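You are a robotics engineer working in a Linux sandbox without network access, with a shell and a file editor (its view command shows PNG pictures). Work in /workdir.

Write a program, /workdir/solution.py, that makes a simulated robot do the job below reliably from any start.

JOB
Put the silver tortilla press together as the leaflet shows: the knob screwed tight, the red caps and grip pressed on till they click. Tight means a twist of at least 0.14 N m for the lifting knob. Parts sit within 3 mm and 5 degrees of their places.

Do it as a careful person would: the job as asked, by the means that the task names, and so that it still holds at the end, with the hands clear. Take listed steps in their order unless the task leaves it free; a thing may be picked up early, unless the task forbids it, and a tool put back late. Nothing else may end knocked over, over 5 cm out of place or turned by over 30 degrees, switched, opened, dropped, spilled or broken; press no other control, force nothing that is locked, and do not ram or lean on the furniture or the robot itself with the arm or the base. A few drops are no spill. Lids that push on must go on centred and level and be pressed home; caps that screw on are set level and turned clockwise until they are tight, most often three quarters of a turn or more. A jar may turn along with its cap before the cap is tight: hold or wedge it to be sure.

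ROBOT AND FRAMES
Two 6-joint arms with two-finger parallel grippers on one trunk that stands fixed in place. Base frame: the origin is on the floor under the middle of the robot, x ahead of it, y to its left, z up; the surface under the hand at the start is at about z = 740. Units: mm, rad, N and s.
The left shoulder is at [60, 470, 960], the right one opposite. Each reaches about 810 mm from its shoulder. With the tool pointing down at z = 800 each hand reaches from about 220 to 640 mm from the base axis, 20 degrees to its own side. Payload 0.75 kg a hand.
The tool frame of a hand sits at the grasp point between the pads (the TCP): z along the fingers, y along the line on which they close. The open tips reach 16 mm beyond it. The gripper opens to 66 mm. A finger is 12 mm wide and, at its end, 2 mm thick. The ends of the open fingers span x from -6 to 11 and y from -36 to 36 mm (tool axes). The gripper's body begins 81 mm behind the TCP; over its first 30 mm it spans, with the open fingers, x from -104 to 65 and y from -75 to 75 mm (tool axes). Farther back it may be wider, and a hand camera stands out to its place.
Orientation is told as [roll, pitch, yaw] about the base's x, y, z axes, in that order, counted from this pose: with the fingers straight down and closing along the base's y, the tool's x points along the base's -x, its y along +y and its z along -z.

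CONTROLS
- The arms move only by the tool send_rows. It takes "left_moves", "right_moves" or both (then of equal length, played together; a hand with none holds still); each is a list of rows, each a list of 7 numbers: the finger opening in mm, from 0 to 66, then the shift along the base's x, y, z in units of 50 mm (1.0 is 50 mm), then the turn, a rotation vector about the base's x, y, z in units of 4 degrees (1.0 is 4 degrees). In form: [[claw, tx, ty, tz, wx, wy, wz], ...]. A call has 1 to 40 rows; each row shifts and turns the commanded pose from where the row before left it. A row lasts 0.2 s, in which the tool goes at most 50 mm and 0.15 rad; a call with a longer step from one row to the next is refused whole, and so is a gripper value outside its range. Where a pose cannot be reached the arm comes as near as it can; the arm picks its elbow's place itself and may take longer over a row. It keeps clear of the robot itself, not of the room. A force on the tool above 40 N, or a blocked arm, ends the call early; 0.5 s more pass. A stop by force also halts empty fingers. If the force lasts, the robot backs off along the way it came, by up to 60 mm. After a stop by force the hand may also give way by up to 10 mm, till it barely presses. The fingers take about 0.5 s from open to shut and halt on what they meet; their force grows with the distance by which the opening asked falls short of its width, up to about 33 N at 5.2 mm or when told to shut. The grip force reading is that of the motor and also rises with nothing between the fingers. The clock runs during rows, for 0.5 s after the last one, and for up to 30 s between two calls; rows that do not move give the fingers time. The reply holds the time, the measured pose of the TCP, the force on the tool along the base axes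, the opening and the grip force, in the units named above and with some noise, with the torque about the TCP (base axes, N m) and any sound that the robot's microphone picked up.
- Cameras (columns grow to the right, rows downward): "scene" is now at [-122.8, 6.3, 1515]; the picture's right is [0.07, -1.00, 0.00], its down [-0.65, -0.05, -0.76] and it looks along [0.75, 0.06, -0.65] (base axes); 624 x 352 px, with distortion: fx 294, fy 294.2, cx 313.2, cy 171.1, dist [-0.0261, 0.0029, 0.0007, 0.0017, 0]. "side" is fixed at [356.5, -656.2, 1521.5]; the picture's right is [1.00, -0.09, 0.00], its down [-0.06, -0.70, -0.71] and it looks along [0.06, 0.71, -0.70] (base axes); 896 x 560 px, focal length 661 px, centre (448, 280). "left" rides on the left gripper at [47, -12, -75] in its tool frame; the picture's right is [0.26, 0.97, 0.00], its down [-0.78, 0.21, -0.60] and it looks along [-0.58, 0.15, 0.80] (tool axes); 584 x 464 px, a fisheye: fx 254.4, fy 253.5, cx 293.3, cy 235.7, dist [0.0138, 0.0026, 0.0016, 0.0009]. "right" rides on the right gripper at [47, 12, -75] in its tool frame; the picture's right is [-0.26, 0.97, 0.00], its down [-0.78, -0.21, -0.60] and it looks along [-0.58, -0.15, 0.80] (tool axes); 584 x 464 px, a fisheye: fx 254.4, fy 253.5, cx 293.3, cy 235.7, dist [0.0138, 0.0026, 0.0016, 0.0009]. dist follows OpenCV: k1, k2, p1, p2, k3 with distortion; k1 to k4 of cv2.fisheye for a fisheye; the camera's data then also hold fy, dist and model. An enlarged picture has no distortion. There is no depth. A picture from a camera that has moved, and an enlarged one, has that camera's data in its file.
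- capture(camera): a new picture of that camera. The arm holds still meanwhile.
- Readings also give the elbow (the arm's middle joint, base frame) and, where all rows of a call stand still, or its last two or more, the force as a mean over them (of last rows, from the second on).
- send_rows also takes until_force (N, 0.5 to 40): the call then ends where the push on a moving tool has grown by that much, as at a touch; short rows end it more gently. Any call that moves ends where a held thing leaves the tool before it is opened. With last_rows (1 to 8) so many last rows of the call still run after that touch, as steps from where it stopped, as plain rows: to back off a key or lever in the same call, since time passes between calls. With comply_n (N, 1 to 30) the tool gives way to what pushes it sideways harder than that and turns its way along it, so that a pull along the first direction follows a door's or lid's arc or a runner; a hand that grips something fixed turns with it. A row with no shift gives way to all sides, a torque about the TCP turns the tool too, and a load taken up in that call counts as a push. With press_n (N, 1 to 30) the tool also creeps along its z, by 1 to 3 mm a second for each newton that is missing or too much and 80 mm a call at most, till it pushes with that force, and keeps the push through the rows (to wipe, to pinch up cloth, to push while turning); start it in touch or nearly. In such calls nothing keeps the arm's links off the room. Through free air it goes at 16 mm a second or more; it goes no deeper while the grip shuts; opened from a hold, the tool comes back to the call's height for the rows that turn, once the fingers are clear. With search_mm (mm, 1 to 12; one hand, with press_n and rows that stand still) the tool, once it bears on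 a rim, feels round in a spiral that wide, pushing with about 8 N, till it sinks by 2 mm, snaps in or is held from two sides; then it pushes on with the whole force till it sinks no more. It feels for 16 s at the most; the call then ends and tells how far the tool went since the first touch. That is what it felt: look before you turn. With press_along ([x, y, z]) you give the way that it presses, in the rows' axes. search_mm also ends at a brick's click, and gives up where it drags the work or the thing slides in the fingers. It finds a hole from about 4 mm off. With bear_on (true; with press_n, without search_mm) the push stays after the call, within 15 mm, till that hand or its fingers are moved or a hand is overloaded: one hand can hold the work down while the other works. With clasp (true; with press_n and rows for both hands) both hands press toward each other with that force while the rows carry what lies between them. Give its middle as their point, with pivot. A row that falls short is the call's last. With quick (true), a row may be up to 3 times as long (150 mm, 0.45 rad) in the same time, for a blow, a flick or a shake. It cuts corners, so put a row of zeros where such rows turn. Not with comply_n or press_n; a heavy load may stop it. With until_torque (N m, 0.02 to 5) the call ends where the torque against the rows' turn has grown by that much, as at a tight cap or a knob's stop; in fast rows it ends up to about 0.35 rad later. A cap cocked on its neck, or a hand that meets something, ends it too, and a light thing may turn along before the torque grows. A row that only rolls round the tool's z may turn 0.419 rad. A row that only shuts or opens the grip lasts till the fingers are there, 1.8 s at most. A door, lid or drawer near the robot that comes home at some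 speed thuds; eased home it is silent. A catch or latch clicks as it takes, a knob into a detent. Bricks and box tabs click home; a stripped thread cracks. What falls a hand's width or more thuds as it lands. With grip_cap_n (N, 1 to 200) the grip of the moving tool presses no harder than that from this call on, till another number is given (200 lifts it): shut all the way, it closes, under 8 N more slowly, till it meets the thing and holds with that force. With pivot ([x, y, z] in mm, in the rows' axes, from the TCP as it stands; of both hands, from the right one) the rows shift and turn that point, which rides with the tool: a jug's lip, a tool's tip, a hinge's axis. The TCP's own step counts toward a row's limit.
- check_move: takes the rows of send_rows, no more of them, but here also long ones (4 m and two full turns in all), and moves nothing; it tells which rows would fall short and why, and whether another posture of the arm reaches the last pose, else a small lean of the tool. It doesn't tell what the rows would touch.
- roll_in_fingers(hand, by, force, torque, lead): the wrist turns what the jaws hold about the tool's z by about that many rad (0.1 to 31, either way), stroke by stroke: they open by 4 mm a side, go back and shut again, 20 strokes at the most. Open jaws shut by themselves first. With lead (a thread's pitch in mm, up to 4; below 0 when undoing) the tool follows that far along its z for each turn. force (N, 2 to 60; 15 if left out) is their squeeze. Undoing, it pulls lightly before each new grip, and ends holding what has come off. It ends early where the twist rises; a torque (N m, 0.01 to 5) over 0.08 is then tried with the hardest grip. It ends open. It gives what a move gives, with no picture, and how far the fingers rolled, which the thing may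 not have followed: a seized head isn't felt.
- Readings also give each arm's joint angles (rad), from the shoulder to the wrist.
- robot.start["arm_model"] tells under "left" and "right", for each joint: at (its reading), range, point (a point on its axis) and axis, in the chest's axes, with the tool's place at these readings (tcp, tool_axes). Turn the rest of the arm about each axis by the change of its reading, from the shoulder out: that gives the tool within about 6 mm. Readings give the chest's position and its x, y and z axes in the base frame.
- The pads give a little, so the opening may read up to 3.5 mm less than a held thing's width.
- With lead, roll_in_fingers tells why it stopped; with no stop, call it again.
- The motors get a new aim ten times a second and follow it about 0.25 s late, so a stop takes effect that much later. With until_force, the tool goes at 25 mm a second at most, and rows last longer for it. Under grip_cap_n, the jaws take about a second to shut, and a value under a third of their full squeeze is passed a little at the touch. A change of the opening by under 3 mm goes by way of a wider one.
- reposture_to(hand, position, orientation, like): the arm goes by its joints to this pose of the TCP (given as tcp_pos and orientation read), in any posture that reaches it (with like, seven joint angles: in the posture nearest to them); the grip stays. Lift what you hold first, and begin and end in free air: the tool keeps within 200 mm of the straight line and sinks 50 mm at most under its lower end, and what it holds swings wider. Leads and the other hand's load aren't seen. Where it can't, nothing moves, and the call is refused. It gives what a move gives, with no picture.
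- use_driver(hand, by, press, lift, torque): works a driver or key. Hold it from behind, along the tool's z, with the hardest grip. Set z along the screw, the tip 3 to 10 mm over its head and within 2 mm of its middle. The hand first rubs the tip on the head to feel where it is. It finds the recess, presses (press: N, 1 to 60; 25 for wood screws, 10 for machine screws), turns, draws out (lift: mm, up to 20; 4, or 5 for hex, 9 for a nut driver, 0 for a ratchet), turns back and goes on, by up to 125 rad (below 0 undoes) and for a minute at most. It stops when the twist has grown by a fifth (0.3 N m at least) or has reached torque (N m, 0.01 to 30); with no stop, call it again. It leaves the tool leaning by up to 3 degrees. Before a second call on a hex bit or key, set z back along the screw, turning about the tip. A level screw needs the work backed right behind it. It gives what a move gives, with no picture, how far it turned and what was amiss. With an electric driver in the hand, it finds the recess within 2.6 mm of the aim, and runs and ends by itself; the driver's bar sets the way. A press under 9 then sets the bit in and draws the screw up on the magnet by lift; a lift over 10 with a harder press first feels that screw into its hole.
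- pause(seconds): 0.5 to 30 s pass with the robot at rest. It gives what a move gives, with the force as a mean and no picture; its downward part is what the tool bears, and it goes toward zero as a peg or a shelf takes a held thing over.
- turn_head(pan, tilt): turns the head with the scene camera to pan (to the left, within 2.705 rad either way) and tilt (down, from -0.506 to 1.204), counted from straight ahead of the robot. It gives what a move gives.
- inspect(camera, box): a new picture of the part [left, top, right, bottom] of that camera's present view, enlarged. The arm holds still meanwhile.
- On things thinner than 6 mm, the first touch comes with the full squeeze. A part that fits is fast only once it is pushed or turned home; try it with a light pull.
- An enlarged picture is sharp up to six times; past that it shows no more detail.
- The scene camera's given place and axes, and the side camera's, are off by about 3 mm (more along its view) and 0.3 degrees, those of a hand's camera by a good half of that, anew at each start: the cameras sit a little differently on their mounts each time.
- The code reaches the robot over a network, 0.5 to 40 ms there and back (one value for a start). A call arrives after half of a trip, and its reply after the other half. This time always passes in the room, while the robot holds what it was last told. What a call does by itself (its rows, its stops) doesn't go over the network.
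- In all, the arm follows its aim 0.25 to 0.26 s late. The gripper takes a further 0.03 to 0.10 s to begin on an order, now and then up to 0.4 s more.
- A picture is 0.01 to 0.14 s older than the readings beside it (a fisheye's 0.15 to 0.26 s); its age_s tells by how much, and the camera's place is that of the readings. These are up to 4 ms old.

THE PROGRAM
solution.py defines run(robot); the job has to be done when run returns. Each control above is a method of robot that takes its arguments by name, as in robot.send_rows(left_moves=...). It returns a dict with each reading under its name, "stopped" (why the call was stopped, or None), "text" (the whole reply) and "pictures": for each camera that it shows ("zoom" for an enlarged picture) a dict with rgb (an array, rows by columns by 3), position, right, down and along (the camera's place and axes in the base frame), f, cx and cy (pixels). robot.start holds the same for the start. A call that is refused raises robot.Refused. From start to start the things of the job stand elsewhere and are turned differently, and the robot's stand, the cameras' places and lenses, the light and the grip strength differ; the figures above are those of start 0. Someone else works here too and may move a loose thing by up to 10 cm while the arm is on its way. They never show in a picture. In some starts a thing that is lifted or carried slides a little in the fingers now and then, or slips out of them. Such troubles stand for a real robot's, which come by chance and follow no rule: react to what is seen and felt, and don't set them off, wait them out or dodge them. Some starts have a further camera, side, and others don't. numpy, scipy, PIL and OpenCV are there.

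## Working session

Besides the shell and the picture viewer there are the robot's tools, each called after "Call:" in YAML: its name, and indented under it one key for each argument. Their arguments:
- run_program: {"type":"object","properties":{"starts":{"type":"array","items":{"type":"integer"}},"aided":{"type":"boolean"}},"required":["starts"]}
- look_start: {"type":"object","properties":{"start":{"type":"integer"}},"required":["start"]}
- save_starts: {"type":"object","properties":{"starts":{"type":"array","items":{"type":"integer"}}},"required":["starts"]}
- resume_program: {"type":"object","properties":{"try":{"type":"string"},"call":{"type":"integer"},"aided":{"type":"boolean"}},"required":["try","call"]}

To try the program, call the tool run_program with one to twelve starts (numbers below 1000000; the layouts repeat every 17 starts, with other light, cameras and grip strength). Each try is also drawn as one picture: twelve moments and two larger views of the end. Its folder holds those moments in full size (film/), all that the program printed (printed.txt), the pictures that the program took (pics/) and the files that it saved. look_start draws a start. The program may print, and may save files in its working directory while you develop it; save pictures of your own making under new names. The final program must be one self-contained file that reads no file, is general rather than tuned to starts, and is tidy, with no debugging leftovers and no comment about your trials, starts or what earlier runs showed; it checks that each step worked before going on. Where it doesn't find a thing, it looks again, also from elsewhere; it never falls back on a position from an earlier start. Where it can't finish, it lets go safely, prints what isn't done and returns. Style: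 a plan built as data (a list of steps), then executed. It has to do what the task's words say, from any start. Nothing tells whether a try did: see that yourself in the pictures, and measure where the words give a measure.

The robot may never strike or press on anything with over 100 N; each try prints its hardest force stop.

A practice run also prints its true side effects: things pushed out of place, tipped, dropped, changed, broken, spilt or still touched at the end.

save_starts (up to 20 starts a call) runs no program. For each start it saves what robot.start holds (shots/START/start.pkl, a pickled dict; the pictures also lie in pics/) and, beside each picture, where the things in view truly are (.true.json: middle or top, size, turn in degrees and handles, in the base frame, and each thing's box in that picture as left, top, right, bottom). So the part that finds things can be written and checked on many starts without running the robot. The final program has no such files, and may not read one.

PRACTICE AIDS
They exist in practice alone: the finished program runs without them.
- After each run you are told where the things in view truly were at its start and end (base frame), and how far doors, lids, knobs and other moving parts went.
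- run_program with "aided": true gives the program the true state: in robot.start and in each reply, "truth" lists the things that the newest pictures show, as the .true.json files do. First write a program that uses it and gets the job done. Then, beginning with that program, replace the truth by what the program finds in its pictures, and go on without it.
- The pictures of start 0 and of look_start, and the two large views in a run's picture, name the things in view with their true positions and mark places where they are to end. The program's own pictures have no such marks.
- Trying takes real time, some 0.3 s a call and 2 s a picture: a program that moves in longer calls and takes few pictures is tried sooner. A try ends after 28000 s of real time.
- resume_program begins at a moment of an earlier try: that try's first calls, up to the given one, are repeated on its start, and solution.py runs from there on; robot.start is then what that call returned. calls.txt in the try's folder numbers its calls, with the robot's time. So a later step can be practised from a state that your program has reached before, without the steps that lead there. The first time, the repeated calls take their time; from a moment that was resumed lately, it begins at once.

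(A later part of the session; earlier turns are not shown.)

```bash
cd /workdir; cat src/k_haul.py; cat dev/fake.py dev/hook.py dev/mk.sh dev/l.sh
```

```text
CORNERS = np.array([(x, y, 0.0) for x in (-24, 24) for y in (-123, 123)])
WORKSPACE = np.array([(x, y, 0.0) for x in (-150, 150) for y in (-135, 150)])
MOST_WRING = 760.0


def station_cost(hands, T, obstacles, lifters, spare=1.0):
    """How awkward it is to build the press with the base at T. lifters: the hands that can fetch the upper plate."""
    cost = 0.0
    for seat in (HINGE_PIN, PIVOT_PIN, KNOB_SEAT, UPPER_SEAT, HINGE_CAP, PIVOT_CAP, GRIP_SEAT, LOWER_SEAT, LEVER_SEAT):
        holds = seat_holds(lifters if seat is UPPER_SEAT else hands, seat, T, obstacles, spare)
        if not holds:
            return np.inf
        cost += cheapest(holds.values()).cost
    return cost


def stations(hands, base, obstacles, beside, lifters, count=6):
    """Some good poses for the base at the front of the bench, each with its cost; beside: what stays till it is there."""
    room, options, found = hands[0].room, [], []
    for yaw in (90, -90):
        for x in range(335, 460, 15):
            for y in range(-75, 116, 19):
                T = room.standing(shifted(turn(yaw), (x, y, 0)))
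                if np.abs(room.inward(apply(T, FEET)) + 8).min() > 13 \
                        and gap_to(as_spheres(base.points(T) + 16 * Z, 14), obstacles + beside, 1.0) > 0:
                    burden = min(h.chain.leverage(T @ UPPER_SEAT.T @ g.T) for h in lifters for g in UPPER.grasps[:14])
                    effort = 60 * norm(rotvec(T[:3, :3] @ base.T[:3, :3].T)) + abs(y - base.T[1, 3]) / 5
                    options.append((effort + max(burden, 490) + abs(y) / 3 + x / 4, T))
    for _, T in sorted(options, key=lambda option: option[0]):
        cost = station_cost(hands, T, obstacles, lifters)
        if cost < np.inf:
            found.append((cost, T))
        if len(found) == count:
            break
    return sorted(found, key=lambda option: option[0])


def plan_view(T):
    """A pose as seen from above: its place and its x axis, as complex numbers."""
    return T[0, 3] + 1j * T[1, 3], np.exp(1j * np.arctan2(T[1, 0], T[0, 0]))


class Hauls:
    """Ways to draw the base between poses by one of its forks, which goes straight, flat or with that end raised."""

    def __init__(self, hands, a, b, end, raised):
        self.end, self.raised, self.room = end, raised, hands[0].room
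        share, fork = np.linspace(0, 1, 17)[:, None], 1j * end * FORK
        swing, move = np.angle(b[1] / a[1]), b[0] - a[0] + fork * (b[1] - a[1])
        self.axis = a[1] * np.exp(1j * share * swing)
        hitch = a[0] + fork * a[1] + share * move
        self.middle = hitch - fork * self.axis
        pole, spread, friction = (166, 56, 6.0) if raised else (110, 79, 9.0)
        slip = move / (1j * end * self.axis) - 1j * pole * swing
        share = friction / (np.hypot(np.abs(slip), spread * swing) + 1e-6)
        self.force, self.wring = share * slip * 1j * end * self.axis, share * (spread ** 2 * swing - pole * slip.imag)
        wring = np.abs(self.wring).max(0)
        out = np.min([np.abs(hitch - complex(*h.chain.shoulder[:2])).max(0) for h in hands], 0)
        self.cost = 2 + 3 * raised + (np.abs(move) + 60 * np.abs(swing)) / 150 + (wring / 500) ** 4 + np.maximum(out - 560, 0) / 30
        for part in [p for p in self.room.parts if p.kind is not BASE]:
            d = (complex(*part.middle[:2]) - self.middle) / self.axis
            in_the_way = np.hypot(d.real, np.maximum(np.abs(d.imag) - 40, 0)).min(0) < 100 + min(part.solid.radius, 80)
            self.cost += in_the_way * (1.5 + max(0, part.middle[0] - 600) / 15)
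        self.cost[(wring > MOST_WRING) | (hitch.real.min(0) < 215) | (out > (600 if raised else 700)) | self.catch()] = np.inf

    def inward(self, points):
        p = self.middle[..., None] + self.axis[..., None] * (points[:, 0] + 1j * points[:, 1])
        return self.room.inward(np.stack([p.real, p.imag, 0 * p.real], -1))

    def catch(self):
        """Whether a foot, or a fork whose feet are both off the board, would run against the board's edge."""
        feet = self.inward(FEET)
        low = np.tile(np.maximum(feet[..., :2], feet[..., 2:]) < 0, 2)
        down = (FEET[:, 1] * self.end < 0) | (not self.raised)

        def meets(inward, off):
            least = np.minimum.accumulate(inward)
            return (down & (least < off) & (inward - least > 6) & (inward > -10)).any((0, 2))

        return meets(feet + 9, 8) | meets(np.where(low, self.inward(CORNERS), 30), 0)


class Haul:
    """One of those ways, with the hold for it if there is one."""

    def __init__(self, hauls, i, hands, base, obstacles):
        self.room, self.end, self.raised, self.cost = hauls.room, hauls.end, hauls.raised, hauls.cost[i]
        self.force, self.wring, self.hold = hauls.force[:, i], hauls.wring[:, i], None
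        self.poses = [pose(rot(Z * np.angle(a)), (p.real, p.imag, 0)) for p, a in zip(hauls.middle[:, i], hauls.axis[:, i])]
        start, *poses = [self.room.standing(self.poses[0])] + [self.stance(T) for T in self.poses[2::2]]
        if any(gap_to(as_spheres(base.points(T) + 28 * Z, 10), obstacles, 1.0) < 0 for T in poses):
            return
        grasps = [g for g in BASE.hauls if g.T[1, 3] * self.end > 0]
        options = dict(roll=0.2, reach=LIFT_REACH + 20 if self.raised else np.inf)
        holds = all_holds(hands, grasps, BASE, poses[-1], 0 * Z, obstacles + [(inv(poses[-1]), base.solid)], **options)
        for hold in sorted(holds.values(), key=lambda h: h.cost - abs(h.grasp.slant) / 60):
            hand, first = hold.hand, best_hold(hold.hand, hold.grasp, BASE, start, 0 * Z, obstacles, **options)
            if first and hand.straight([T @ hold.T for T in poses], 40.0, hand.posture(start @ hold.T)) \
                    and all(best_hold(hand, hold.grasp, BASE, T, 0 * Z, obstacles, **options) for T in poses[1:-1:2]):
                self.hold, self.spheres = first, np.vstack([first.spheres, hold.spheres])
                return

    def stance(self, T):
        """The base's pose on the way."""
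        if not self.raised:
            return self.room.standing(T)
        heel = self.room.on_floor(apply(T, FEET[FEET[:, 1] * self.end < 0]), 7.0).mean(0)
        tilt = self.end * np.arcsin((BOARD_TOP + 5 - heel[2]) / 112)
        return pose(T[:3, :3] @ rot(X * tilt), heel) @ pose(None, 56 * self.end * Y)


def plan_hauls(hands, base, station, obstacles):
    """One haul that ends at the station, or two with a stop in between; none if no such way is found."""
    a, b = plan_view(base.T), plan_view(station)
    places = (a[0] + b[0]) / 2 + grid(X, Y, 200, 20.0)[:, :2] @ (1, 1j)
    turns = np.sqrt(a[1] / b[1]) * b[1] * np.exp(1j * np.radians(np.arange(-60, 61, 10)))
    stops = np.r_[b[0], np.repeat(places, len(turns))], np.r_[b[1], np.tile(turns, len(places))]
    modes = [(end, raised) for end in (1, -1) for raised in (False, True)]
    legs = [[Hauls(hands, *ends, *mode) for mode in modes] for ends in ((a, stops), (stops, b))]
    first, second = (np.array([hauls.cost for hauls in leg]) for leg in legs)
    second[:, 0] = 0
    second[:, np.abs(legs[0][0].inward(FEET)[-1] + 8).min(1) < 10] += 4
    cost = first[:, None] + second
    for _ in range(60):
        j, k, i = np.unravel_index(cost.argmin(), cost.shape)
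        if cost[j, k, i] == np.inf:
            break
        alike = (np.abs(stops[0] - stops[0][i]) < 35) & (np.abs(stops[1] - stops[1][i]) < 0.25)
        hauls = [Haul(legs[0][j], i, hands, base, obstacles)]
        if hauls[0].hold is None:
            cost[j, :, alike] = np.inf
            continue
        hauls += [Haul(legs[1][k], i, hands, base, obstacles)] if i else []
        if hauls[-1].hold is not None:
            return hauls
        cost[:, k, alike] = np.inf
    return []
"""Kinematic dry run: python3 dev/fake.py N..."""
import sys,pickle,time,os,traceback
os.environ['OMP_NUM_THREADS']='1'
for m in 'geom cam solid fit kin arm parts kinds room hand find look plan haul job steps'.split():
    exec(compile(open(f'/workdir/src/k_{m}.py').read(),f'/workdir/src/k_{m}.py','exec'))
np.set_printoptions(precision=0,suppress=True,linewidth=200)
def where(T):
    tilt=np.degrees(np.arccos(np.clip(T[2,2],-1,1))); a=T[:3,2] if 45<tilt<135 else T[:3,0]
    return f'({T[0,3]:.0f},{T[1,3]:.0f},{np.degrees(np.arctan2(a[1],a[0])):.0f}'+(f' t{tilt:.0f})' if tilt>15 else ')')
class Robot:
    class Refused(Exception): pass
    def __init__(s,n):
        s.n=n; s.lay=pickle.load(open(f'/workdir/dev/lay/{n}.pkl','rb')); st=pickle.load(open(f'/workdir/shots/{n}/start.pkl','rb'))
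        s.q={k:np.delete(st[k+'_joint angles'],2) for k in('left','right')}; s.ch={k:Chain(k) for k in s.q}; s.w={k:66. for k in s.q}
        s.T={k:s.ch[k].forward(s.q[k]) for k in s.q}; s.clock=0; s.turned=0; s.looks=0
        s.start=dict(s.reply(),pictures=st['pictures'])
    def reply(s,stopped=None,heard=None,tw=0):
        r=dict(stopped=stopped,text='',heard=heard)
        for k in s.q:
            T=s.T[k]; r.update({k+'_tcp_pos':T[:3,3].copy(),k+'_orientation':Rotation.from_matrix(T[:3,:3]@DOWN).as_euler('xyz'),k+'_joint angles':np.insert(s.q[k],2,0),k+'_wrist_torque':-tw*T[:3,2],k+'_gripper_width':s.w[k]})
        return r
    def reposture_to(s,**k): return s.reply()
    def capture(s,camera): return dict(s.reply(),pictures=s.start['pictures'])
    def pause(s,seconds): s.clock+=seconds; return s.reply()
    def send_rows(s,left_moves=None,right_moves=None,until_torque=None,**o):
        heard=None
        for k,rows,h in zip(('left','right'),(left_moves,right_moves),JOB.hands):
            if rows is None: continue
            assert len(rows)<=40
            s.clock+=.2*len(rows)+.5
            s.q[k]=h.aim.copy(); s.T[k]=s.ch[k].forward(s.q[k]); s.w[k]=rows[-1][0] or h.grasp.width
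            if norm(h.exert)>14: heard='snap'
        if until_torque: s.turned+=1
        return s.reply('torque' if until_torque and s.turned>7 else None,heard,0.3*(s.turned>7))
BAND*=0
def look(hands,parts,span=NEAR): hands[0].robot.looks+=len(hands); hands[0].robot.clock+=.5; return [None]
def check_stance(*a): pass
def survey(job):
    job.go_home()
    if not job.base.found:
        job.room.lay_out(job.robot.lay[0])
        for p,(n,T) in zip(job.room.parts,job.robot.lay[1]): p.T,p.found=T,True
Job.survey=survey
_init=Job.__init__
def init(s,r):
    global JOB; JOB=s; _init(s,r)
Job.__init__=init
OUT=[]
def say(t): OUT.append(t)
_pick,_put,_own,_leave,_ct,_rec,_draw,_rel=pick,put,own,Fitting.leave,carry_through,Job.recover,draw,release
def own(h,p,hold): say(f'\n   {h.side[0].upper()} {p.name[:5]}{where(p.world)} s{hold.grasp.slant} c{hold.cost:.1f}'); _own(h,p,hold)
def draw(h,poses,f): _draw(h,poses,f); say(f' drag{where(h.held.world)}'+'^'*bool(h.exert[2]>5))
def put(h,T): say(f' ->{where(T)}'); _put(h,T)
def leave(s): say(f' =>c{s.hold.cost:.1f}'+(f' rho{s.hand.chain.leverage(s.hand.now):.0f}' if s.part.kind is UPPER else '')+' w'*(len(s.eyes)>1)); _leave(s)
Fitting.leave=leave
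_push=Fitting.push
Fitting.push=lambda s,p,roll=0.: _push(s,(p[0],p[1],max(p[2],0)),roll)
_ins=Fitting.insert
Fitting.insert=lambda s,d: (_ins(s,d),s.push((0,0,0)))
def rec(s):
    if sys.exc_info()[1]:
        say('\n !!! '+str(sys.exc_info()[1])+' @ '+' '.join(f'{f.name}:{f.lineno}' for f in traceback.extract_tb(sys.exc_info()[2])[1:]))
        pickle.dump([(p.world,p.seat and SEATS.index(p.seat)) for p in s.room.parts]+[(h.q,h.width,h.claw) for h in s.hands],open(f'/tmp/fail{s.robot.n}.pkl','wb'))
        raise SystemExit
    _rec(s)
Job.recover=rec
def failed(n):
    job=Job(Robot(n)); job.survey(); st=pickle.load(open(f'/tmp/fail{n}.pkl','rb'))
    for p,(T,i) in zip(job.room.parts,st): p.T,p.seat=T,None if i is None else SEATS[i]
    for p in job.room.parts:
        if p.seat not in (None,BASE_SEAT): p.attach(job.seated(p.seat.on))
    for h,(q,w,c) in zip(job.hands,st[-2:]): job.robot.q[h.side]=q; job.robot.T[h.side]=h.chain.forward(q); job.robot.w[h.side]=w; h.claw=c
    for h in job.hands: h.read(job.robot.reply()); h.rest()
    return job
if __name__=='__main__':
  for n in map(int,sys.argv[1:]):
    r=Robot(n); t0=time.time(); del OUT[:]
    try: run(r)
    except SystemExit: pass
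    except Exception: say(traceback.format_exc())
    print(f'== {n}: cpu {time.time()-t0:.0f} sim {r.clock:.0f} looks {r.looks}',''.join(OUT).replace('\n   ',' | '),flush=True)
import io, os, pickle, sys, time, traceback
np.set_printoptions(precision=1, suppress=True, linewidth=200)
DEV = dict(calls=0, clock=0.0, truth={}, shots=0, t0=time.time(), job=None)
os.makedirs('ov', exist_ok=True)
def log(*a):
    with open('log.txt', 'a') as f: print(f"[{DEV['calls']} {DEV['clock']:.0f}/{time.time() - DEV['t0']:.0f}]", *a, file=f)
def fm(v, n=1): return '(' + ' '.join(f'{x:.{n}f}' for x in np.ravel(v)) + ')'
def six(T): return fm(np.r_[T[:3, 3], np.degrees(rotvec(T[:3, :3]))])
def where(T):
    tilt = np.degrees(np.arccos(np.clip(T[2, 2], -1, 1))); a = T[:3, 2] if 45 < tilt < 135 else T[:3, 0]
    return f'({T[0,3]:.0f},{T[1,3]:.0f},{T[2,3]:.0f} y{np.degrees(np.arctan2(a[1], a[0])):.0f} t{tilt:.0f})'
class Counted:
    def __init__(s, r): s.r, s.start, s.Refused = r, r.start, r.Refused
    def __getattr__(s, name):
        def call(**k):
            DEV['calls'] += 1
            r = getattr(s.r, name)(**k)
            DEV['clock'] = r.get('clock', DEV['clock'])
            if r.get('truth'): DEV['truth'] = r['truth']
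            if r.get('stopped') or r.get('heard') or 'out of reach' in r['text']:
                log('  !', name, 'stopped:', r.get('stopped'), 'heard:', r.get('heard'), 'OOR' * ('out of reach' in r['text']))
            with open('calls.pk', 'ab') as f:
                pickle.dump((DEV['calls'], name, k, {a: b for a, b in r.items() if a not in ('pictures', 'arm_model')}), f)
            return r
        return call
def shared():
    d = {}
    for n, v in list(globals().items()):
        if isinstance(v, (type, Kind, Seat, Solid)) and not n.startswith('_'): d[n] = v
        if isinstance(v, Kind):
            d[n + '.solid'] = v.solid
            d.update({f'{n}.g{i}': g for i, g in enumerate(list(v.grasps) + list(v.hauls))})
    return {n: v for n, v in d.items() if not isinstance(v, type) or v.__module__ == Job.__module__}
def dumps(job):
    ids = {id(v): n for n, v in shared().items()}; ids[id(DEV['job'].robot)] = 'robot'
    class P(pickle.Pickler):
        def persistent_id(s, o): return 'none' if isinstance(o, View) else ids.get(id(o))
        def reducer_override(s, o):
            if type(o).__module__ == Job.__module__ and not isinstance(o, type): return object.__new__, (type(o),), o.__dict__
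            return NotImplemented
    for h in DEV['job'].hands: h.reply = {k: v for k, v in h.reply.items() if k not in ('pictures', 'arm_model')}
    b = io.BytesIO(); P(b).dump(job)
    return b.getvalue()
def save_state(job, i):
    pickle.dump((i, dumps(job)), open(f"st_{DEV['calls']}.pkl", 'wb'))
def load_state(robot, blob):
    d = dict(shared(), robot=robot, none=None)
    class U(pickle.Unpickler):
        def persistent_load(s, n): return d[n]
    job = U(io.BytesIO(blob)).load()
    (job if isinstance(job, Job) else job[0]).head.tiles = []
    return job
def overlay(shots, bodies, blockers):
    ims = []
    for view, camera in shots:
        im = cv2.resize(view.rgb[..., ::-1], None, fx=2, fy=2, interpolation=cv2.INTER_CUBIC)
        for b in bodies:
            q = visible_edges(view, camera, b, list(bodies) + blockers)[0]
            for u, v in view.pixels(q) * 2 + 0.5: cv2.circle(im, (int(u * 4), int(v * 4)), 4, (0, 255, 0) if b.parent is None or isinstance(b.parent, Part) else (0, 255, 255), -1, 8, 2)
        ims.append(im)
    DEV['shots'] += 1
    cv2.imwrite(f"ov/{DEV['calls']:04d}.jpg", np.hstack(ims), [cv2.IMWRITE_JPEG_QUALITY, 80])
_align = align
def align(shots, hands, parts, span):
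    room = hands[0].room
    bodies = [p for p in room.parts if any(p.root is q.root for q in parts)]
    rel = [[inv(h.now) @ p.world for p in parts] for h in hands]
    blob = dumps((DEV['job'], [({k: x for k, x in v.__dict__.items() if k != 'levels'}, c) for v, c in shots], hands, parts, span))
    ok = _align(shots, hands, parts, span)
    if not ok or len(hands) > 1 and span > NEAR or min(p.score / p.kind.score for p in parts) < 0.8:
        open(f"lk_{DEV['calls']}_{span:.0f}.pk", 'wb').write(blob)
    moved = ' '.join(fm(apply(inv(hands[0].now) @ p.world, p.solid.centre) - apply(r, p.solid.centre)) for p, r in zip(parts, rel[0]))
    log('   look', ''.join(h.side[0] for h in hands), f'{span:.0f}', 'ok' if ok else 'FAIL', ' '.join(f'{p.name[:5]}:{p.score:.2f}/{p.count:.0f}' for p in bodies), moved,
        'tool', ' '.join(six(h.tool.T) for h in hands), *(['held', six(h.held.T @ h.grasp.T)] for h in hands[:1] if h.held is not None and False),
        ''.join(' slip' + six(h.held.T @ h.grasp.T) for h in hands if h.held is not None))
    overlay(shots, bodies, hands[0].shapes() + hands[0].other.shapes())
    return ok
def traced(owner, name, before=None, after=None):
    old = owner[name] if isinstance(owner, dict) else getattr(owner, name)
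    def new(*a, **k):
        if before: log(before(*a, **k))
        r = old(*a, **k)
        if after: log(after(*a, **k))
        return r
    owner.__setitem__(name, new) if isinstance(owner, dict) else setattr(owner, name, new)
G = globals()
traced(G, 'take', lambda h, p, hold: f' take {h.side} {p.name} {where(p.world)} s{hold.grasp.slant} c{hold.cost:.1f}',
       lambda h, p, hold: f'  pinched w{h.width:.1f} off {six(inv(p.world @ hold.T) @ h.now)}')
traced(G, 'put', lambda h, T: f' put {where(T)}')
traced(G, 'draw', lambda h, poses, f: f' draw to {where(poses[-1])}', lambda h, poses, f: f'  drawn {where(h.held.world)}')
traced(G, 'haul_base', lambda j, h, d: f' haul e{h.end} raised {h.raised} w{np.abs(h.wring).max():.0f} to {where(h.poses[-1])}', lambda j, h, d: f'  hauled {where(j.base.T)}')
traced(Job, 'survey', None, lambda j: ' survey ' + ' '.join(f'{p.name[:5]}{where(p.world)}' for p in [j.base] + j.loose()) + f' drift {fm(j.room.drift)}')
traced(Fitting, 'steer', None, lambda s, p, *a, **k: f'  steer {fm(p)} -> {fm(s.error())}')
traced(Fitting, 'push', None, lambda s, p, *a, **k: f'  push {fm(p)} -> {fm(s.error())}')
traced(Fitting, 'look', None, lambda s, *a: f'    error {fm(s.error())} mid {fm(s.error(s.part.solid.centre))} base {where(s.job.base.T)}')
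traced(Fitting, 'squeeze', None, lambda s, f: f'  squeeze {f} -> {fm(s.error())} clicked {s.hand.clicked}')
traced(Fitting, 'leave', None, lambda s: '  left; misfits ' + ' '.join(f'{p.name[:5]}{fm(misfit(p))}' for p in s.job.room.parts if p.seat not in (None, BASE_SEAT) and isinstance(p.parent, Part)))
traced(Hand, 'roll', None, lambda h, a, *b, **k: f'  roll {a:.2f} -> {h.q[5] * h.chain.sign:.2f} twist {h.twist:.2f} w{h.width:.1f}')
_recover = Job.recover
def recover(job):
    e = sys.exc_info()
    if e[1]:
        log('TROUBLE', e[1], '@', ' '.join(f.name for f in traceback.extract_tb(e[2])[1:] if f.name != 'new'))
        print(f"[{DEV['calls']}]", str(e[1])[:80]); DEV['troubles'] = DEV.get('troubles', 0) + 1
        if DEV['troubles'] > MOST_TROUBLES: raise KeyboardInterrupt
    _recover(job)
Job.recover = recover
MOST_TROUBLES, LAST_STEP = 3, 99
def run(robot):
    robot = Counted(robot)
    first, job = (STATE[0], load_state(robot, STATE[1])) if 'STATE' in G else (0, Job(robot))
    DEV['job'] = job
    try:
        for i, (name, step, seat) in list(enumerate(PLAN))[first:LAST_STEP + 1]:
            log('STEP', i, name); save_state(job, i)
            reason = carry_through(job, step, seat, fresh=i == 0)
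            if reason is not None:
                return print('FAILED', name, reason)
        save_state(job, i + 1)
        job.recover()
        print('DONE', f"real {time.time() - DEV['t0']:.0f}")
    except KeyboardInterrupt: print('gave up at', name)
    except Exception: log(traceback.format_exc()); print('CRASH', traceback.format_exc()[-120:])
#!/bin/bash
# mk.sh [dev files...]: builds solution.py from src (+ dev hooks if any file is given)
cd /workdir && python3 - "$@" <<'P'
import sys,os
mods='geom cam solid fit kin arm parts kinds room hand find look plan haul job steps'.split()
t='\n\n'.join(open(f'src/k_{m}.py').read() for m in mods if os.path.exists(f'src/k_{m}.py'))
for f in sys.argv[1:]:
    if f.endswith('.pkl'):
        import base64; t+='\nimport base64\nSTATE=pickle.loads(base64.b64decode(%r))\n'%base64.b64encode(open(f,'rb').read())
    else: t+='\n\n'+open(f).read()
open('solution.py','w').write(t)
P
python3 -m py_compile solution.py
#!/bin/bash
# l.sh RUN_START from to [width]: log lines between two call numbers, compact
awk -v a=$2 -v b=$3 '{n=substr($1,2)+0} n>=a && n<=b' /workdir/runs/$1/log.txt | sed 's/ tool ([^)]*)\( ([^)]*)\)\?//; s/  */ /g; s/-0\.0/0/g; s/\.0\b//g' | cut -c1-${4:-170}
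```

```bash
cd /workdir; cat src/k_room.py src/k_parts.py src/k_kin.py
```

```text
def balls(xs, ys, zs, r):
    """Spheres (x, y, z, r) that fill a box."""
    def spread(a, b):
        return np.linspace(a + r, b - r, int(np.ceil((b - a - 2 * r) / (1.4 * r) + 0.9))) if b - a > 2 * r else [(a + b) / 2]
    return [(x, y, z, r) for x in spread(*xs) for y in spread(*ys) for z in spread(*zs)]


def as_spheres(points, r):
    return np.c_[points, np.full(len(points), r)]


def finger_balls():
    found = []
    for z, r in ((15.5, 1.5), (11, 2), (5, 2.7), (-2, 3.6), (-11, 4.8), (-22, 6.2), (-35, 7.8), (-50, 10), (-66, 12)):
        s = min((17 - z) / 67, 1)
        found += balls((-4.5 - 24.5 * s, 6 + 22 * s), (r + 5.7 * s,) * 2, (z, z), r)
    return np.array(found)


FINGER = finger_balls()
PALM = np.array(balls((-24, 34), (-77, 77), (-102, -76), 13) + balls((-112, -63), (-24, 24), (-142, -93), 12)
                + [(0, 0, z, 34) for z in (-130, -165, -200)] + [(-48, 0, -122, 18)]) + (0, 0, 0, 6)


class Thing(Frame):
    """A part of the job or a piece of the room, at its pose in the room, in a hand or on another part."""

    def __init__(self, name, solid, T=np.eye(4), parent=None):
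        super().__init__(T, parent=parent, solid=solid)
        self.name = name

    def attach(self, parent, T=None):
        if T is None:
            T = self.world if parent is None else inv(parent.world) @ self.world
        self.T, self.parent = pose(rot(rotvec(T[:3, :3])), T[:3, 3]), parent

    def rides_on(self, frame):
        return self.parent is frame or (isinstance(self.parent, Thing) and self.parent.rides_on(frame))


def gap_to(spheres, obstacles, enough=60.0):
    """The least distance between the spheres and the (inverse pose, solid) obstacles."""
    gap = enough
    for back, solid in obstacles:
        p = apply(back, spheres[:, :3])
        near = np.maximum(solid.low - p, p - solid.high).max(1) < gap + spheres[:, 3]
        if near.any():
            gap = min(gap, (-solid.depth(p[near]) - spheres[near, 3]).min())
    return gap


def gap_between(a, b):
    return (cdist(a[:, :3], b[:, :3]) - a[:, 3:] - b[:, 3]).min()


class Part(Thing):
    def __init__(self, kind):
        super().__init__(kind.name, kind.solid)
        self.kind, self.seat, self.found, self.seen_close = kind, None, False, False

    @property
    def root(self):
        return self.parent.root if isinstance(self.parent, Part) else self

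    @property
    def middle(self):
        return apply(self.world, self.solid.centre)

    def points(self, T=None):
        return apply(self.world if T is None else T, self.kind.points)


def shadow(*points):
    """The convex patch of the floor under the points."""
    return cv2.convexHull(np.vstack(points)[:, :2].astype(np.float32))


def apart(zone, points):
    """The least distance of the points from a list of patches; negative within one."""
    return min([-cv2.pointPolygonTest(patch, (float(x), float(y)), True) for patch in zone for x, y, _ in points] + [1e3])


class Room:
    """Everything that the hands must keep clear of."""

    def __init__(self):
        self.table = Thing('table', block((0, 1200), (-1500, 1500), (600, TABLE)))
        self.fixed = [self.table, Thing('platform', block((-400, 186), (-900, 900), (600, 840)))]
        self.board = Thing('board', BOARD)
        self.sockets = Thing('sockets', Solid(300.0), parent=self.board)
        for x in (-125, -65):
            self.sockets.solid.rod((x, -350, 0), Z, (BOARD_TOP, 796), 10.5)
        self.sockets.solid.rod((-124, 160, 0), Z, (BOARD_TOP, 772), 6).done()
        self.parts, self.drift, self.doubt = [], np.zeros(3), 9.0

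    def lay_out(self, T):
        """T: the middle of the board at floor level, y along its length. The rest of the bench is laid out by it."""
        self.board.T = T
        leaflet = Solid(300.0).prism((-205, 205), [(-180, TABLE), (-375, TABLE), (-375, 1040), (-345, 1040)], T=turn(90))
        self.fixed[2:] = [self.board, self.sockets] + [Thing(name, solid, np.eye(4), self.board) for name, solid in (
            ('rests', block((-90, -60), (205, 320), (TABLE, 762))), ('leaflet', leaflet.done()),
            ('wall', block((-800, 600), (585, 900), (0, 2000))), ('back wall', block((380, 900), (-2000, 900), (0, 2000))),
            ('jars', block((-165, -55), (-625, -456), (TABLE, 825))), ('boxes', block((-400, 200), (-1200, -615), (TABLE, 900))))]

    def shift(self, d):
        """Moves the board and all that stands loose to where the hands see them."""
        self.drift, self.doubt = self.drift + d, max(0.7 * self.doubt, 2.5)
        for thing in [self.board] + [p for p in self.parts if p.parent is None]:
            thing.T = shifted(thing.T, d)

    def obstacles(self, *without):
        """All but the given things and what rides on them."""
        return [(inv(t.world), t.solid) for t in self.fixed + [p for p in self.parts if p.found]
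                if not any(t is w or t.rides_on(w) for w in without)]

    def riders(self, part):
        """(pose on the part, solid) of what rides on it."""
        return [(inv(part.world) @ p.world, p.solid) for p in self.parts if p.rides_on(part)]

    def holders(self, kind):
        """The poses in which the board's sockets and rests hold a part of this kind."""
        poses = {PIN: [pose(None, (x, -350, BOARD_TOP)) for x in (-125, -65)],
                 LEVER: [pose(rot(Z * a), (-75, 266 - 94.5 * np.cos(a), 770)) for a in (np.pi, 0)]}
        return [self.board.T @ T for T in poses.get(kind, [])]

    def in_holder(self, kind, T):
        return any(norm(H[:3, 3] - T[:3, 3]) < 14 for H in self.holders(kind))

    def inward(self, p):
        """How far points lie within the board's edge."""
        return (vec(165, 390) - np.abs(apply(inv(self.board.T), p)[..., :2])).min(-1)

    def on_floor(self, p, radius=0.0):
        """The points of the board or the table under the given ones."""
        return p * (1, 1, 0) + np.where(self.inward(p) > -radius, BOARD_TOP, TABLE)[..., None] * Z

    def places(self, step):
        """A grid over the part of the bench where things of the job may lie."""
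        p = apply(self.board.T, grid(X, Y, 570, step))
        x, y, _ = apply(inv(self.board.T), p).T
        return self.on_floor(p[(p[:, 0] > 190) & (x < 215) & (y < 540)])

    def standing(self, T):
        """The base's pose with its feet down, as seen from above the same."""
        flat = pose(rot(Z * np.arctan2(T[1, 0], T[0, 0])), T[:3, 3] * (1, 1, 0))
        z = self.on_floor(apply(flat, FEET), 7.0)[:, 2]
        slope = z @ FEET / (4 * 56 ** 2)
        return shifted(flat @ pose(rot(np.cross(slope, Z))), z.mean() * Z)
TABLE, BOARD_TOP = 740.0, 752.0
FORK, HINGE_Z, PIVOT_Z, DISC_Z = 110.0, 44.0, 80.0, 26.0
STUD = vec(-47.1, -35.1, 11.2)


def turn(degrees):
    return pose(rot(Z * np.radians(degrees)))


def base_solid():
    """Origin under the middle of the disc; the low fork lies along +y, the tall one along -y."""
    s = Solid(3.0).rod((0, 0, 0), Z, (16.5, DISC_Z), 86, 0.3)
    for end, height, gap in ((1, HINGE_Z, 16.3), (-1, PIVOT_Z, 8.3)):
        ear = (end * (FORK - 13), end * (FORK + 13))
        s.box((-24.2, 24.2), (end * 70, end * (FORK - 11)), (12, 24), 1.1, 0.3)
        s.box((-24.2, 24.2), ear, (12, height - 11), 1.1, 0.5)
        for k in (-1, 1):
            s.box((k * gap, k * 24.2), ear, (height - 14, height), 1.1, 0.5)
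            s.rod((0, end * FORK, height), X, sorted((k * gap, k * 24.2)), 13, 1.1, 0.6)
            s.ring(vec(k * 24.2, end * FORK, height), k * X, 5.8).ring(vec(k * gap, end * FORK, height), -k * X, 5.8)
            lug = [(80.6, 25), (80.6, 27.7), (83.6, 30.7), (85.6, 30.7), (85.6, 25)]
            s.prism((-12, 12), lug, 0.3, 0.4, turn(90 - 90 * end + 50 * k))
            s.turned((k * 56, end * 56, 0), Z, [(0, 9, 0.3, 1), (3, 9, 0, 1), (16.5, 8, 0, 0)])
    return s.done()


def lower_solid():
    """Origin under the middle of the disc; the tabs stand on the x axis."""
    s = Solid(3.0).rod((0, 0, 0), Z, (0, 5), 80, 0.4, 0.6)
    for k in (-1, 1):
        s.box((k * 70, k * 103.1), (-14, 14), (0, 5), 0.5, 0.4)
        s.box((k * 91, k * 103.1), (-14, 14), (4, 27.7), 2.4, 0.4)
    return s.done()


def upper_solid():
    """Origin under the middle of the disc; the rib runs along y to the knuckle."""
    s = Solid(3.0).turned((0, 0, 0), Z, [(0, 80, 0.8, 0.5), (6.6, 80, 2.3, 0.4)])
    s.prism((-5.8, 5.8), [(-74.1, 5.6), (-74.1, 30), (-65.5, 40), (35, 40), (71.7, 14), (71.7, 5.6)], 1, 0.6)
    s.box((-16.1, 16.1), (71, 105.4), (4.7, 15.2), 1.2, 0.5).rod((0, 110.4, 11.7), X, (-16, 16), 10.9, 0.5, 0.7)
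    for k in (-1, 1):
        s.ring(vec(k * 16, 110.4, 11.7), k * X, 5.8)
    s.rod(STUD * (1, 1, 0), Z, (5.6, STUD[2]), 11, 0.2, 1)
    return s.turned(STUD, Z, [(-1, 3, 0, 0), (10.9, 3, 0, 0.5), (11.9, 2, 0, 0.5)]).done()


def lever_solid():
    """Origin in the eye, whose hole runs along x; the bar runs along y to the tang."""
    s = Solid(2.5).rod((0, 0, 0), X, (-8, 8), 10.9, 0.5, 0.7).box((-6.9, 6.9), (7, 164.5), (-6.9, 6.9), 1.0, 0.5)
    for k in (-1, 1):
        s.ring(vec(k * 8, 0, 0), k * X, 5.8)
    return s.turned((0, 0, 0), Y, [(163.5, 5.5, 0, 0), (198.5, 5.5, 0, 0.5), (200, 4, 0, 0.5)]).done()


def pin_solid():
    """This and the other round parts have their origin at the end that goes on first, and z towards the other end."""
    s = Solid(1.6).turned((0, 0, 0), Z, [(0, 2.8, 0, 0.3), (1.5, 4, 0, 0.3), (61, 4, 0, 0)])
    return s.rod((0, 0, 0), Z, (60, 80), 10.9, 0.6, 0.2).done()


def cap_solid():
    return Solid(1.6, 'red').turned((0, 0, 0), Z, [(0, 10.9, 0.8, 0), (18, 10.9, 1.75, 0)]).done()


def grip_solid():
    return Solid(2.0, 'red').turned((0, 0, 0), Z, [(0, 11.75, 0.8, 0), (78, 12.25, 6, 0)]).done()


def knob_solid():
    s = Solid(1.6, 'dark').rod((0, 0, 0), Z, (0, 16), 9, 0.5, 0)
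    return s.turned((0, 0, 0), Z, [(15, 14.8, 1, 0), (27, 14.8, 2.7, 0)]).done()


def finger_solid(k):
    """The space that one finger of the shut hand hides, in the tool's frame."""
    corners = ((-6.5, 19, 4), (8, 19, 4), (-31, -50, 21), (27, -45, 21))
    s = Solid(20.0).hull([(x, k * ((17 - z) * 0.085 + y), z) for x, z, thick in corners for y in (-1.2, thick)])
    return s.box((-36, 30), (k * 4, k * 32), (-75, -48)).done()


def palm_solid():
    s = Solid(50.0).box((-26, 34), (-77, 77), (-104, -79)).box((-112, -20), (-25, 25), (-148, -97))
    return s.rod((0, 0, 0), Z, (-235, -100), 38).done()


def block(xs, ys, zs):
    return Solid(300.0).box(xs, ys, zs).done()
UPPER_ARM, FOREARM, HAND, ELBOW_BEND = 305.94, 300.0, 199.7, 0.1974
LIMITS = np.array([[-3.05, 3.05], [-1.81, 1.22], [0.2, 3.10], [-3.05, 3.05], [-1.83, 2.19], [-3.05, 3.05]])


class Chain:
    """Kinematics of one arm; q holds waist, shoulder, elbow, forearm roll, wrist pitch and wrist roll."""

    def __init__(self, side):
        self.sign = 1 if side == 'right' else -1
        self.shoulder = vec(60, -470 * self.sign, 960)

    def links(self, q):
        """Elbow, wrist, forearm axes and tool pose."""
        waist = rot(Z * self.sign * q[0])
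        elbow = self.shoulder + waist @ rot(Y * (q[1] + ELBOW_BEND)) @ Z * UPPER_ARM
        fore = waist @ rot(Y * (q[1] + q[2]))
        wrist = elbow + fore[:, 2] * FOREARM
        R = fore @ rot(Z * self.sign * q[3]) @ rot(Y * q[4]) @ rot(Z * self.sign * q[5])
        return elbow, wrist, fore, pose(R, wrist + R[:, 2] * HAND)

    def forward(self, q):
        return self.links(q)[3]

    def jacobian(self, q):
        elbow, wrist, fore, T = self.links(q)
        bend = fore @ rot(Z * self.sign * q[3]) @ Y
        axes = np.array([Z * self.sign, fore[:, 1], fore[:, 1], fore[:, 2] * self.sign, bend, T[:3, 2] * self.sign])
        points = np.array([self.shoulder, self.shoulder, elbow, wrist, wrist, wrist])
        return np.vstack([np.cross(axes, T[:3, 3] - points).T, axes.T])

    def stretch(self, T):
        return norm(T[:3, 3] - HAND * T[:3, 2] - self.shoulder)

    def leverage(self, T):
        """How far out from the shoulder the hand and its load weigh."""
        out = (T[:3, 3] - self.shoulder)[:2]
        return 0.4 * norm(out) + 0.6 * norm(out - HAND * T[:2, 2])

    def solve(self, T, margin=0.0):
        """The postures that reach the pose, the joints that far within their limits."""
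        w = T[:3, 3] - HAND * T[:3, 2] - self.shoulder
        d = norm(w)
        if not 120 < d < UPPER_ARM + FOREARM - 0.5:
            return []
        heading = np.arctan2(w[1], w[0])
        upper = np.arccos(w[2] / d) - np.arccos((UPPER_ARM ** 2 + d * d - FOREARM ** 2) / (2 * UPPER_ARM * d))
        fore = upper + np.arccos((d * d - UPPER_ARM ** 2 - FOREARM ** 2) / (2 * UPPER_ARM * FOREARM))
        M = (rot(Z * heading) @ rot(Y * fore)).T @ T[:3, :3]
        found = []
        for s in (1, -1):
            q = vec(self.sign * heading, upper - ELBOW_BEND, fore - upper + ELBOW_BEND,
                    self.sign * np.arctan2(s * M[1, 2], s * M[0, 2]), s * np.arccos(np.clip(M[2, 2], -1, 1)),
                    self.sign * np.arctan2(s * M[2, 1], -s * M[2, 0]))
            if (q > LIMITS[:, 0] + margin).all() and (q < LIMITS[:, 1] - margin).all():
                found.append(q)
        return found

    def near(self, T, q, margin=0.0):
        """The posture for the pose that lies next to q, or None."""
        found = [p for p in self.solve(T, margin) if np.abs(p - q)[3:].max() < 1.5]
        return min(found, key=lambda p: norm(p - q)) if found else None
```

```bash
cd /workdir; (python3 dev/fake.py 0 2 4 6 8 10 12 14 16 > /tmp/fa.txt 2>&1 &  python3 dev/fake.py 1 3 5 7 9 11 13 15 > /tmp/fb.txt 2>&1; wait); cat /tmp/fa.txt /tmp/fb.txt | grep -E '^==|!!!|Error|Traceback' | cut -c1-60,400-400 | head -50; grep -A1 -B1 '!!!' /tmp/fa.txt /tmp/fb.txt | cut -c1-900
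```

```text
== 0: cpu 40 sim 736 looks 166  | R cap(358,-180,-12) s0 c0.s
== 2: cpu 44 sim 800 looks 179  | L grip(629,300,-15) s48 c0|
== 4: cpu 48 sim 695 looks 148  | L grip(430,387,-5) s-40 c04
== 6: cpu 53 sim 664 looks 148  | L grip(462,257,-4) s0 c0.3,
== 8: cpu 70 sim 182 looks 24  | L grip(335,106,3 t91) s-60 
 !!! the base cannot be brought to where both hands reach it
== 10: cpu 12 sim 47 looks 10  | L knob(470,22,8) s-20 c0.4 
 !!! no hand can pick up the upper plate @ bring_near:199 pa
== 12: cpu 35 sim 590 looks 124  | R knob(411,-167,-3) s0 c03
 !!! no hand can pick up the cap @ press_on:254 bring:142 fe
== 14: cpu 31 sim 704 looks 161  | R cap(423,-49,11) s0 c0.40
== 16: cpu 44 sim 766 looks 171  | L grip(544,285,-7) s-48 cn
== 1: cpu 54 sim 742 looks 163  | L grip(363,168,3) s48 c0.99
== 3: cpu 40 sim 651 looks 141  | R cap(416,-180,13) s-40 c0-
== 5: cpu 29 sim 667 looks 151  | R cap(342,-131,10) s0 c0.31
== 7: cpu 47 sim 659 looks 143  | L knob(381,-27,-0) s-20 c02
== 9: cpu 51 sim 711 looks 159  | L grip(356,129,-4) s0 c0.32
== 11: cpu 42 sim 547 looks 118  | R grip(363,57,4) s-20 c0. 
 !!! the cap cannot be grasped the way that its place needs 
== 13: cpu 38 sim 645 looks 138  | L grip(370,70,3) s48 c0.9,
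== 15: cpu 43 sim 760 looks 171  | L grip(374,254,-9) s48 c09
/tmp/fa.txt-== 8: cpu 70 sim 182 looks 24  | L grip(335,106,3 t91) s-60 c1.2 ->(336,-195,120 t90) | L cap(376,19,-10) s0 c0.3 ->(438,479,0) | L base(501,254,88) s15 c0.3 | L base(528,206,139) s-58 c8.0 | L base(395,77,90) s30 c0.3 | L base(395,77,90) s30 c0.3 | L base(395,77,90) s30 c0.3 | L base(395,77,90) s30 c0.3 | L base(395,77,90) s30 c0.3
/tmp/fa.txt: !!! the base cannot be brought to where both hands reach it @ bring_near:203
/tmp/fa.txt-== 10: cpu 12 sim 47 looks 10  | L knob(470,22,8) s-20 c0.4 ->(305,136,-60) | R cap(356,-88,7) s0 c0.3 ->(345,-244,45)
/tmp/fa.txt: !!! no hand can pick up the upper plate @ bring_near:199 park:198 picks:174
/tmp/fa.txt-== 12: cpu 35 sim 590 looks 124  | R knob(411,-167,-3) s0 c0.3 ->(348,-231,45) | R upper(563,-105,-90) s30 c2.1 drag(459,-141,-90) ->(299,-329,30) | R pin(444,-241,-13) s-60 c0.4 ->(268,23,-60 t83) | L pin(268,23,-60 t83) s90 c0.3 ->(426,310,90 t83) | R pin(504,-241,5) s-60 c0.4 ->(253,69,-30 t83) | L pin(253,69,-30 t83) s-75 c0.9 ->(227,154,60 t83) | L base(433,102,-104) s-40 c0.3 | R base(399,33,-57) s50 c16.5 | L lower(610,444,99) s0 c0.4 =>c0.4 w | R upper(299,-329,30) s30 c0.5 =>c1.6 rho495 w | L pin(227,154,60 t83) s-48 c0.7 =>c0.7 w | R cap(701,-299,15) s-40 c1.1 =>c1.4 w | R knob(348,-231,45) s0 c0.3 =>c0.3 | L lever(492,470,179) s0 c0.3 =>c0.3 w | L pin(426,310,90 t83) s-48 c0.6 =>c0.8 w
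/tmp/fa.txt: !!! no hand can pick up the cap @ press_on:254 bring:142 fetch:224 picks:174
/tmp/fa.txt-The tortilla press is put together.
--
/tmp/fb.txt-== 11: cpu 42 sim 547 looks 118  | R grip(363,57,4) s-20 c0.4 ->(248,-238,45) | L knob(423,98,-7) s0 c0.3 ->(348,282,-30) | R cap(423,-80,-5) s0 c0.3 ->(348,-118,45) | R upper(588,-2,93) s-50 c10.2 drag(565,-22,93) | R upper(565,-22,93) s-40 c2.5 drag(447,-76,93) ->(288,22,180) | L upper(288,22,180) s15 c0.3 ->(297,384,-30) | L base(619,197,89) s15 c9.7 | L lower(629,428,90) s15 c0.5 =>c0.6 w | L upper(297,384,-30) s-15 c0.4 =>c0.4 rho478 w | R pin(444,-190,9) s-48 c0.4 =>c1.1 w | L cap(348,-118,45) s40 c0.9 =>c1.8 w | L knob(348,282,-30) s0 c0.3 =>c0.4 | L lever(493,523,180) s0 c0.3 =>c0.4 w | R pin(504,-189,10) s-48 c0.4 =>c0.8 w
/tmp/fb.txt: !!! the cap cannot be grasped the way that its place needs @ press_on:254 bring:142 fetch:231
/tmp/fb.txt-The tortilla press is put together.
```

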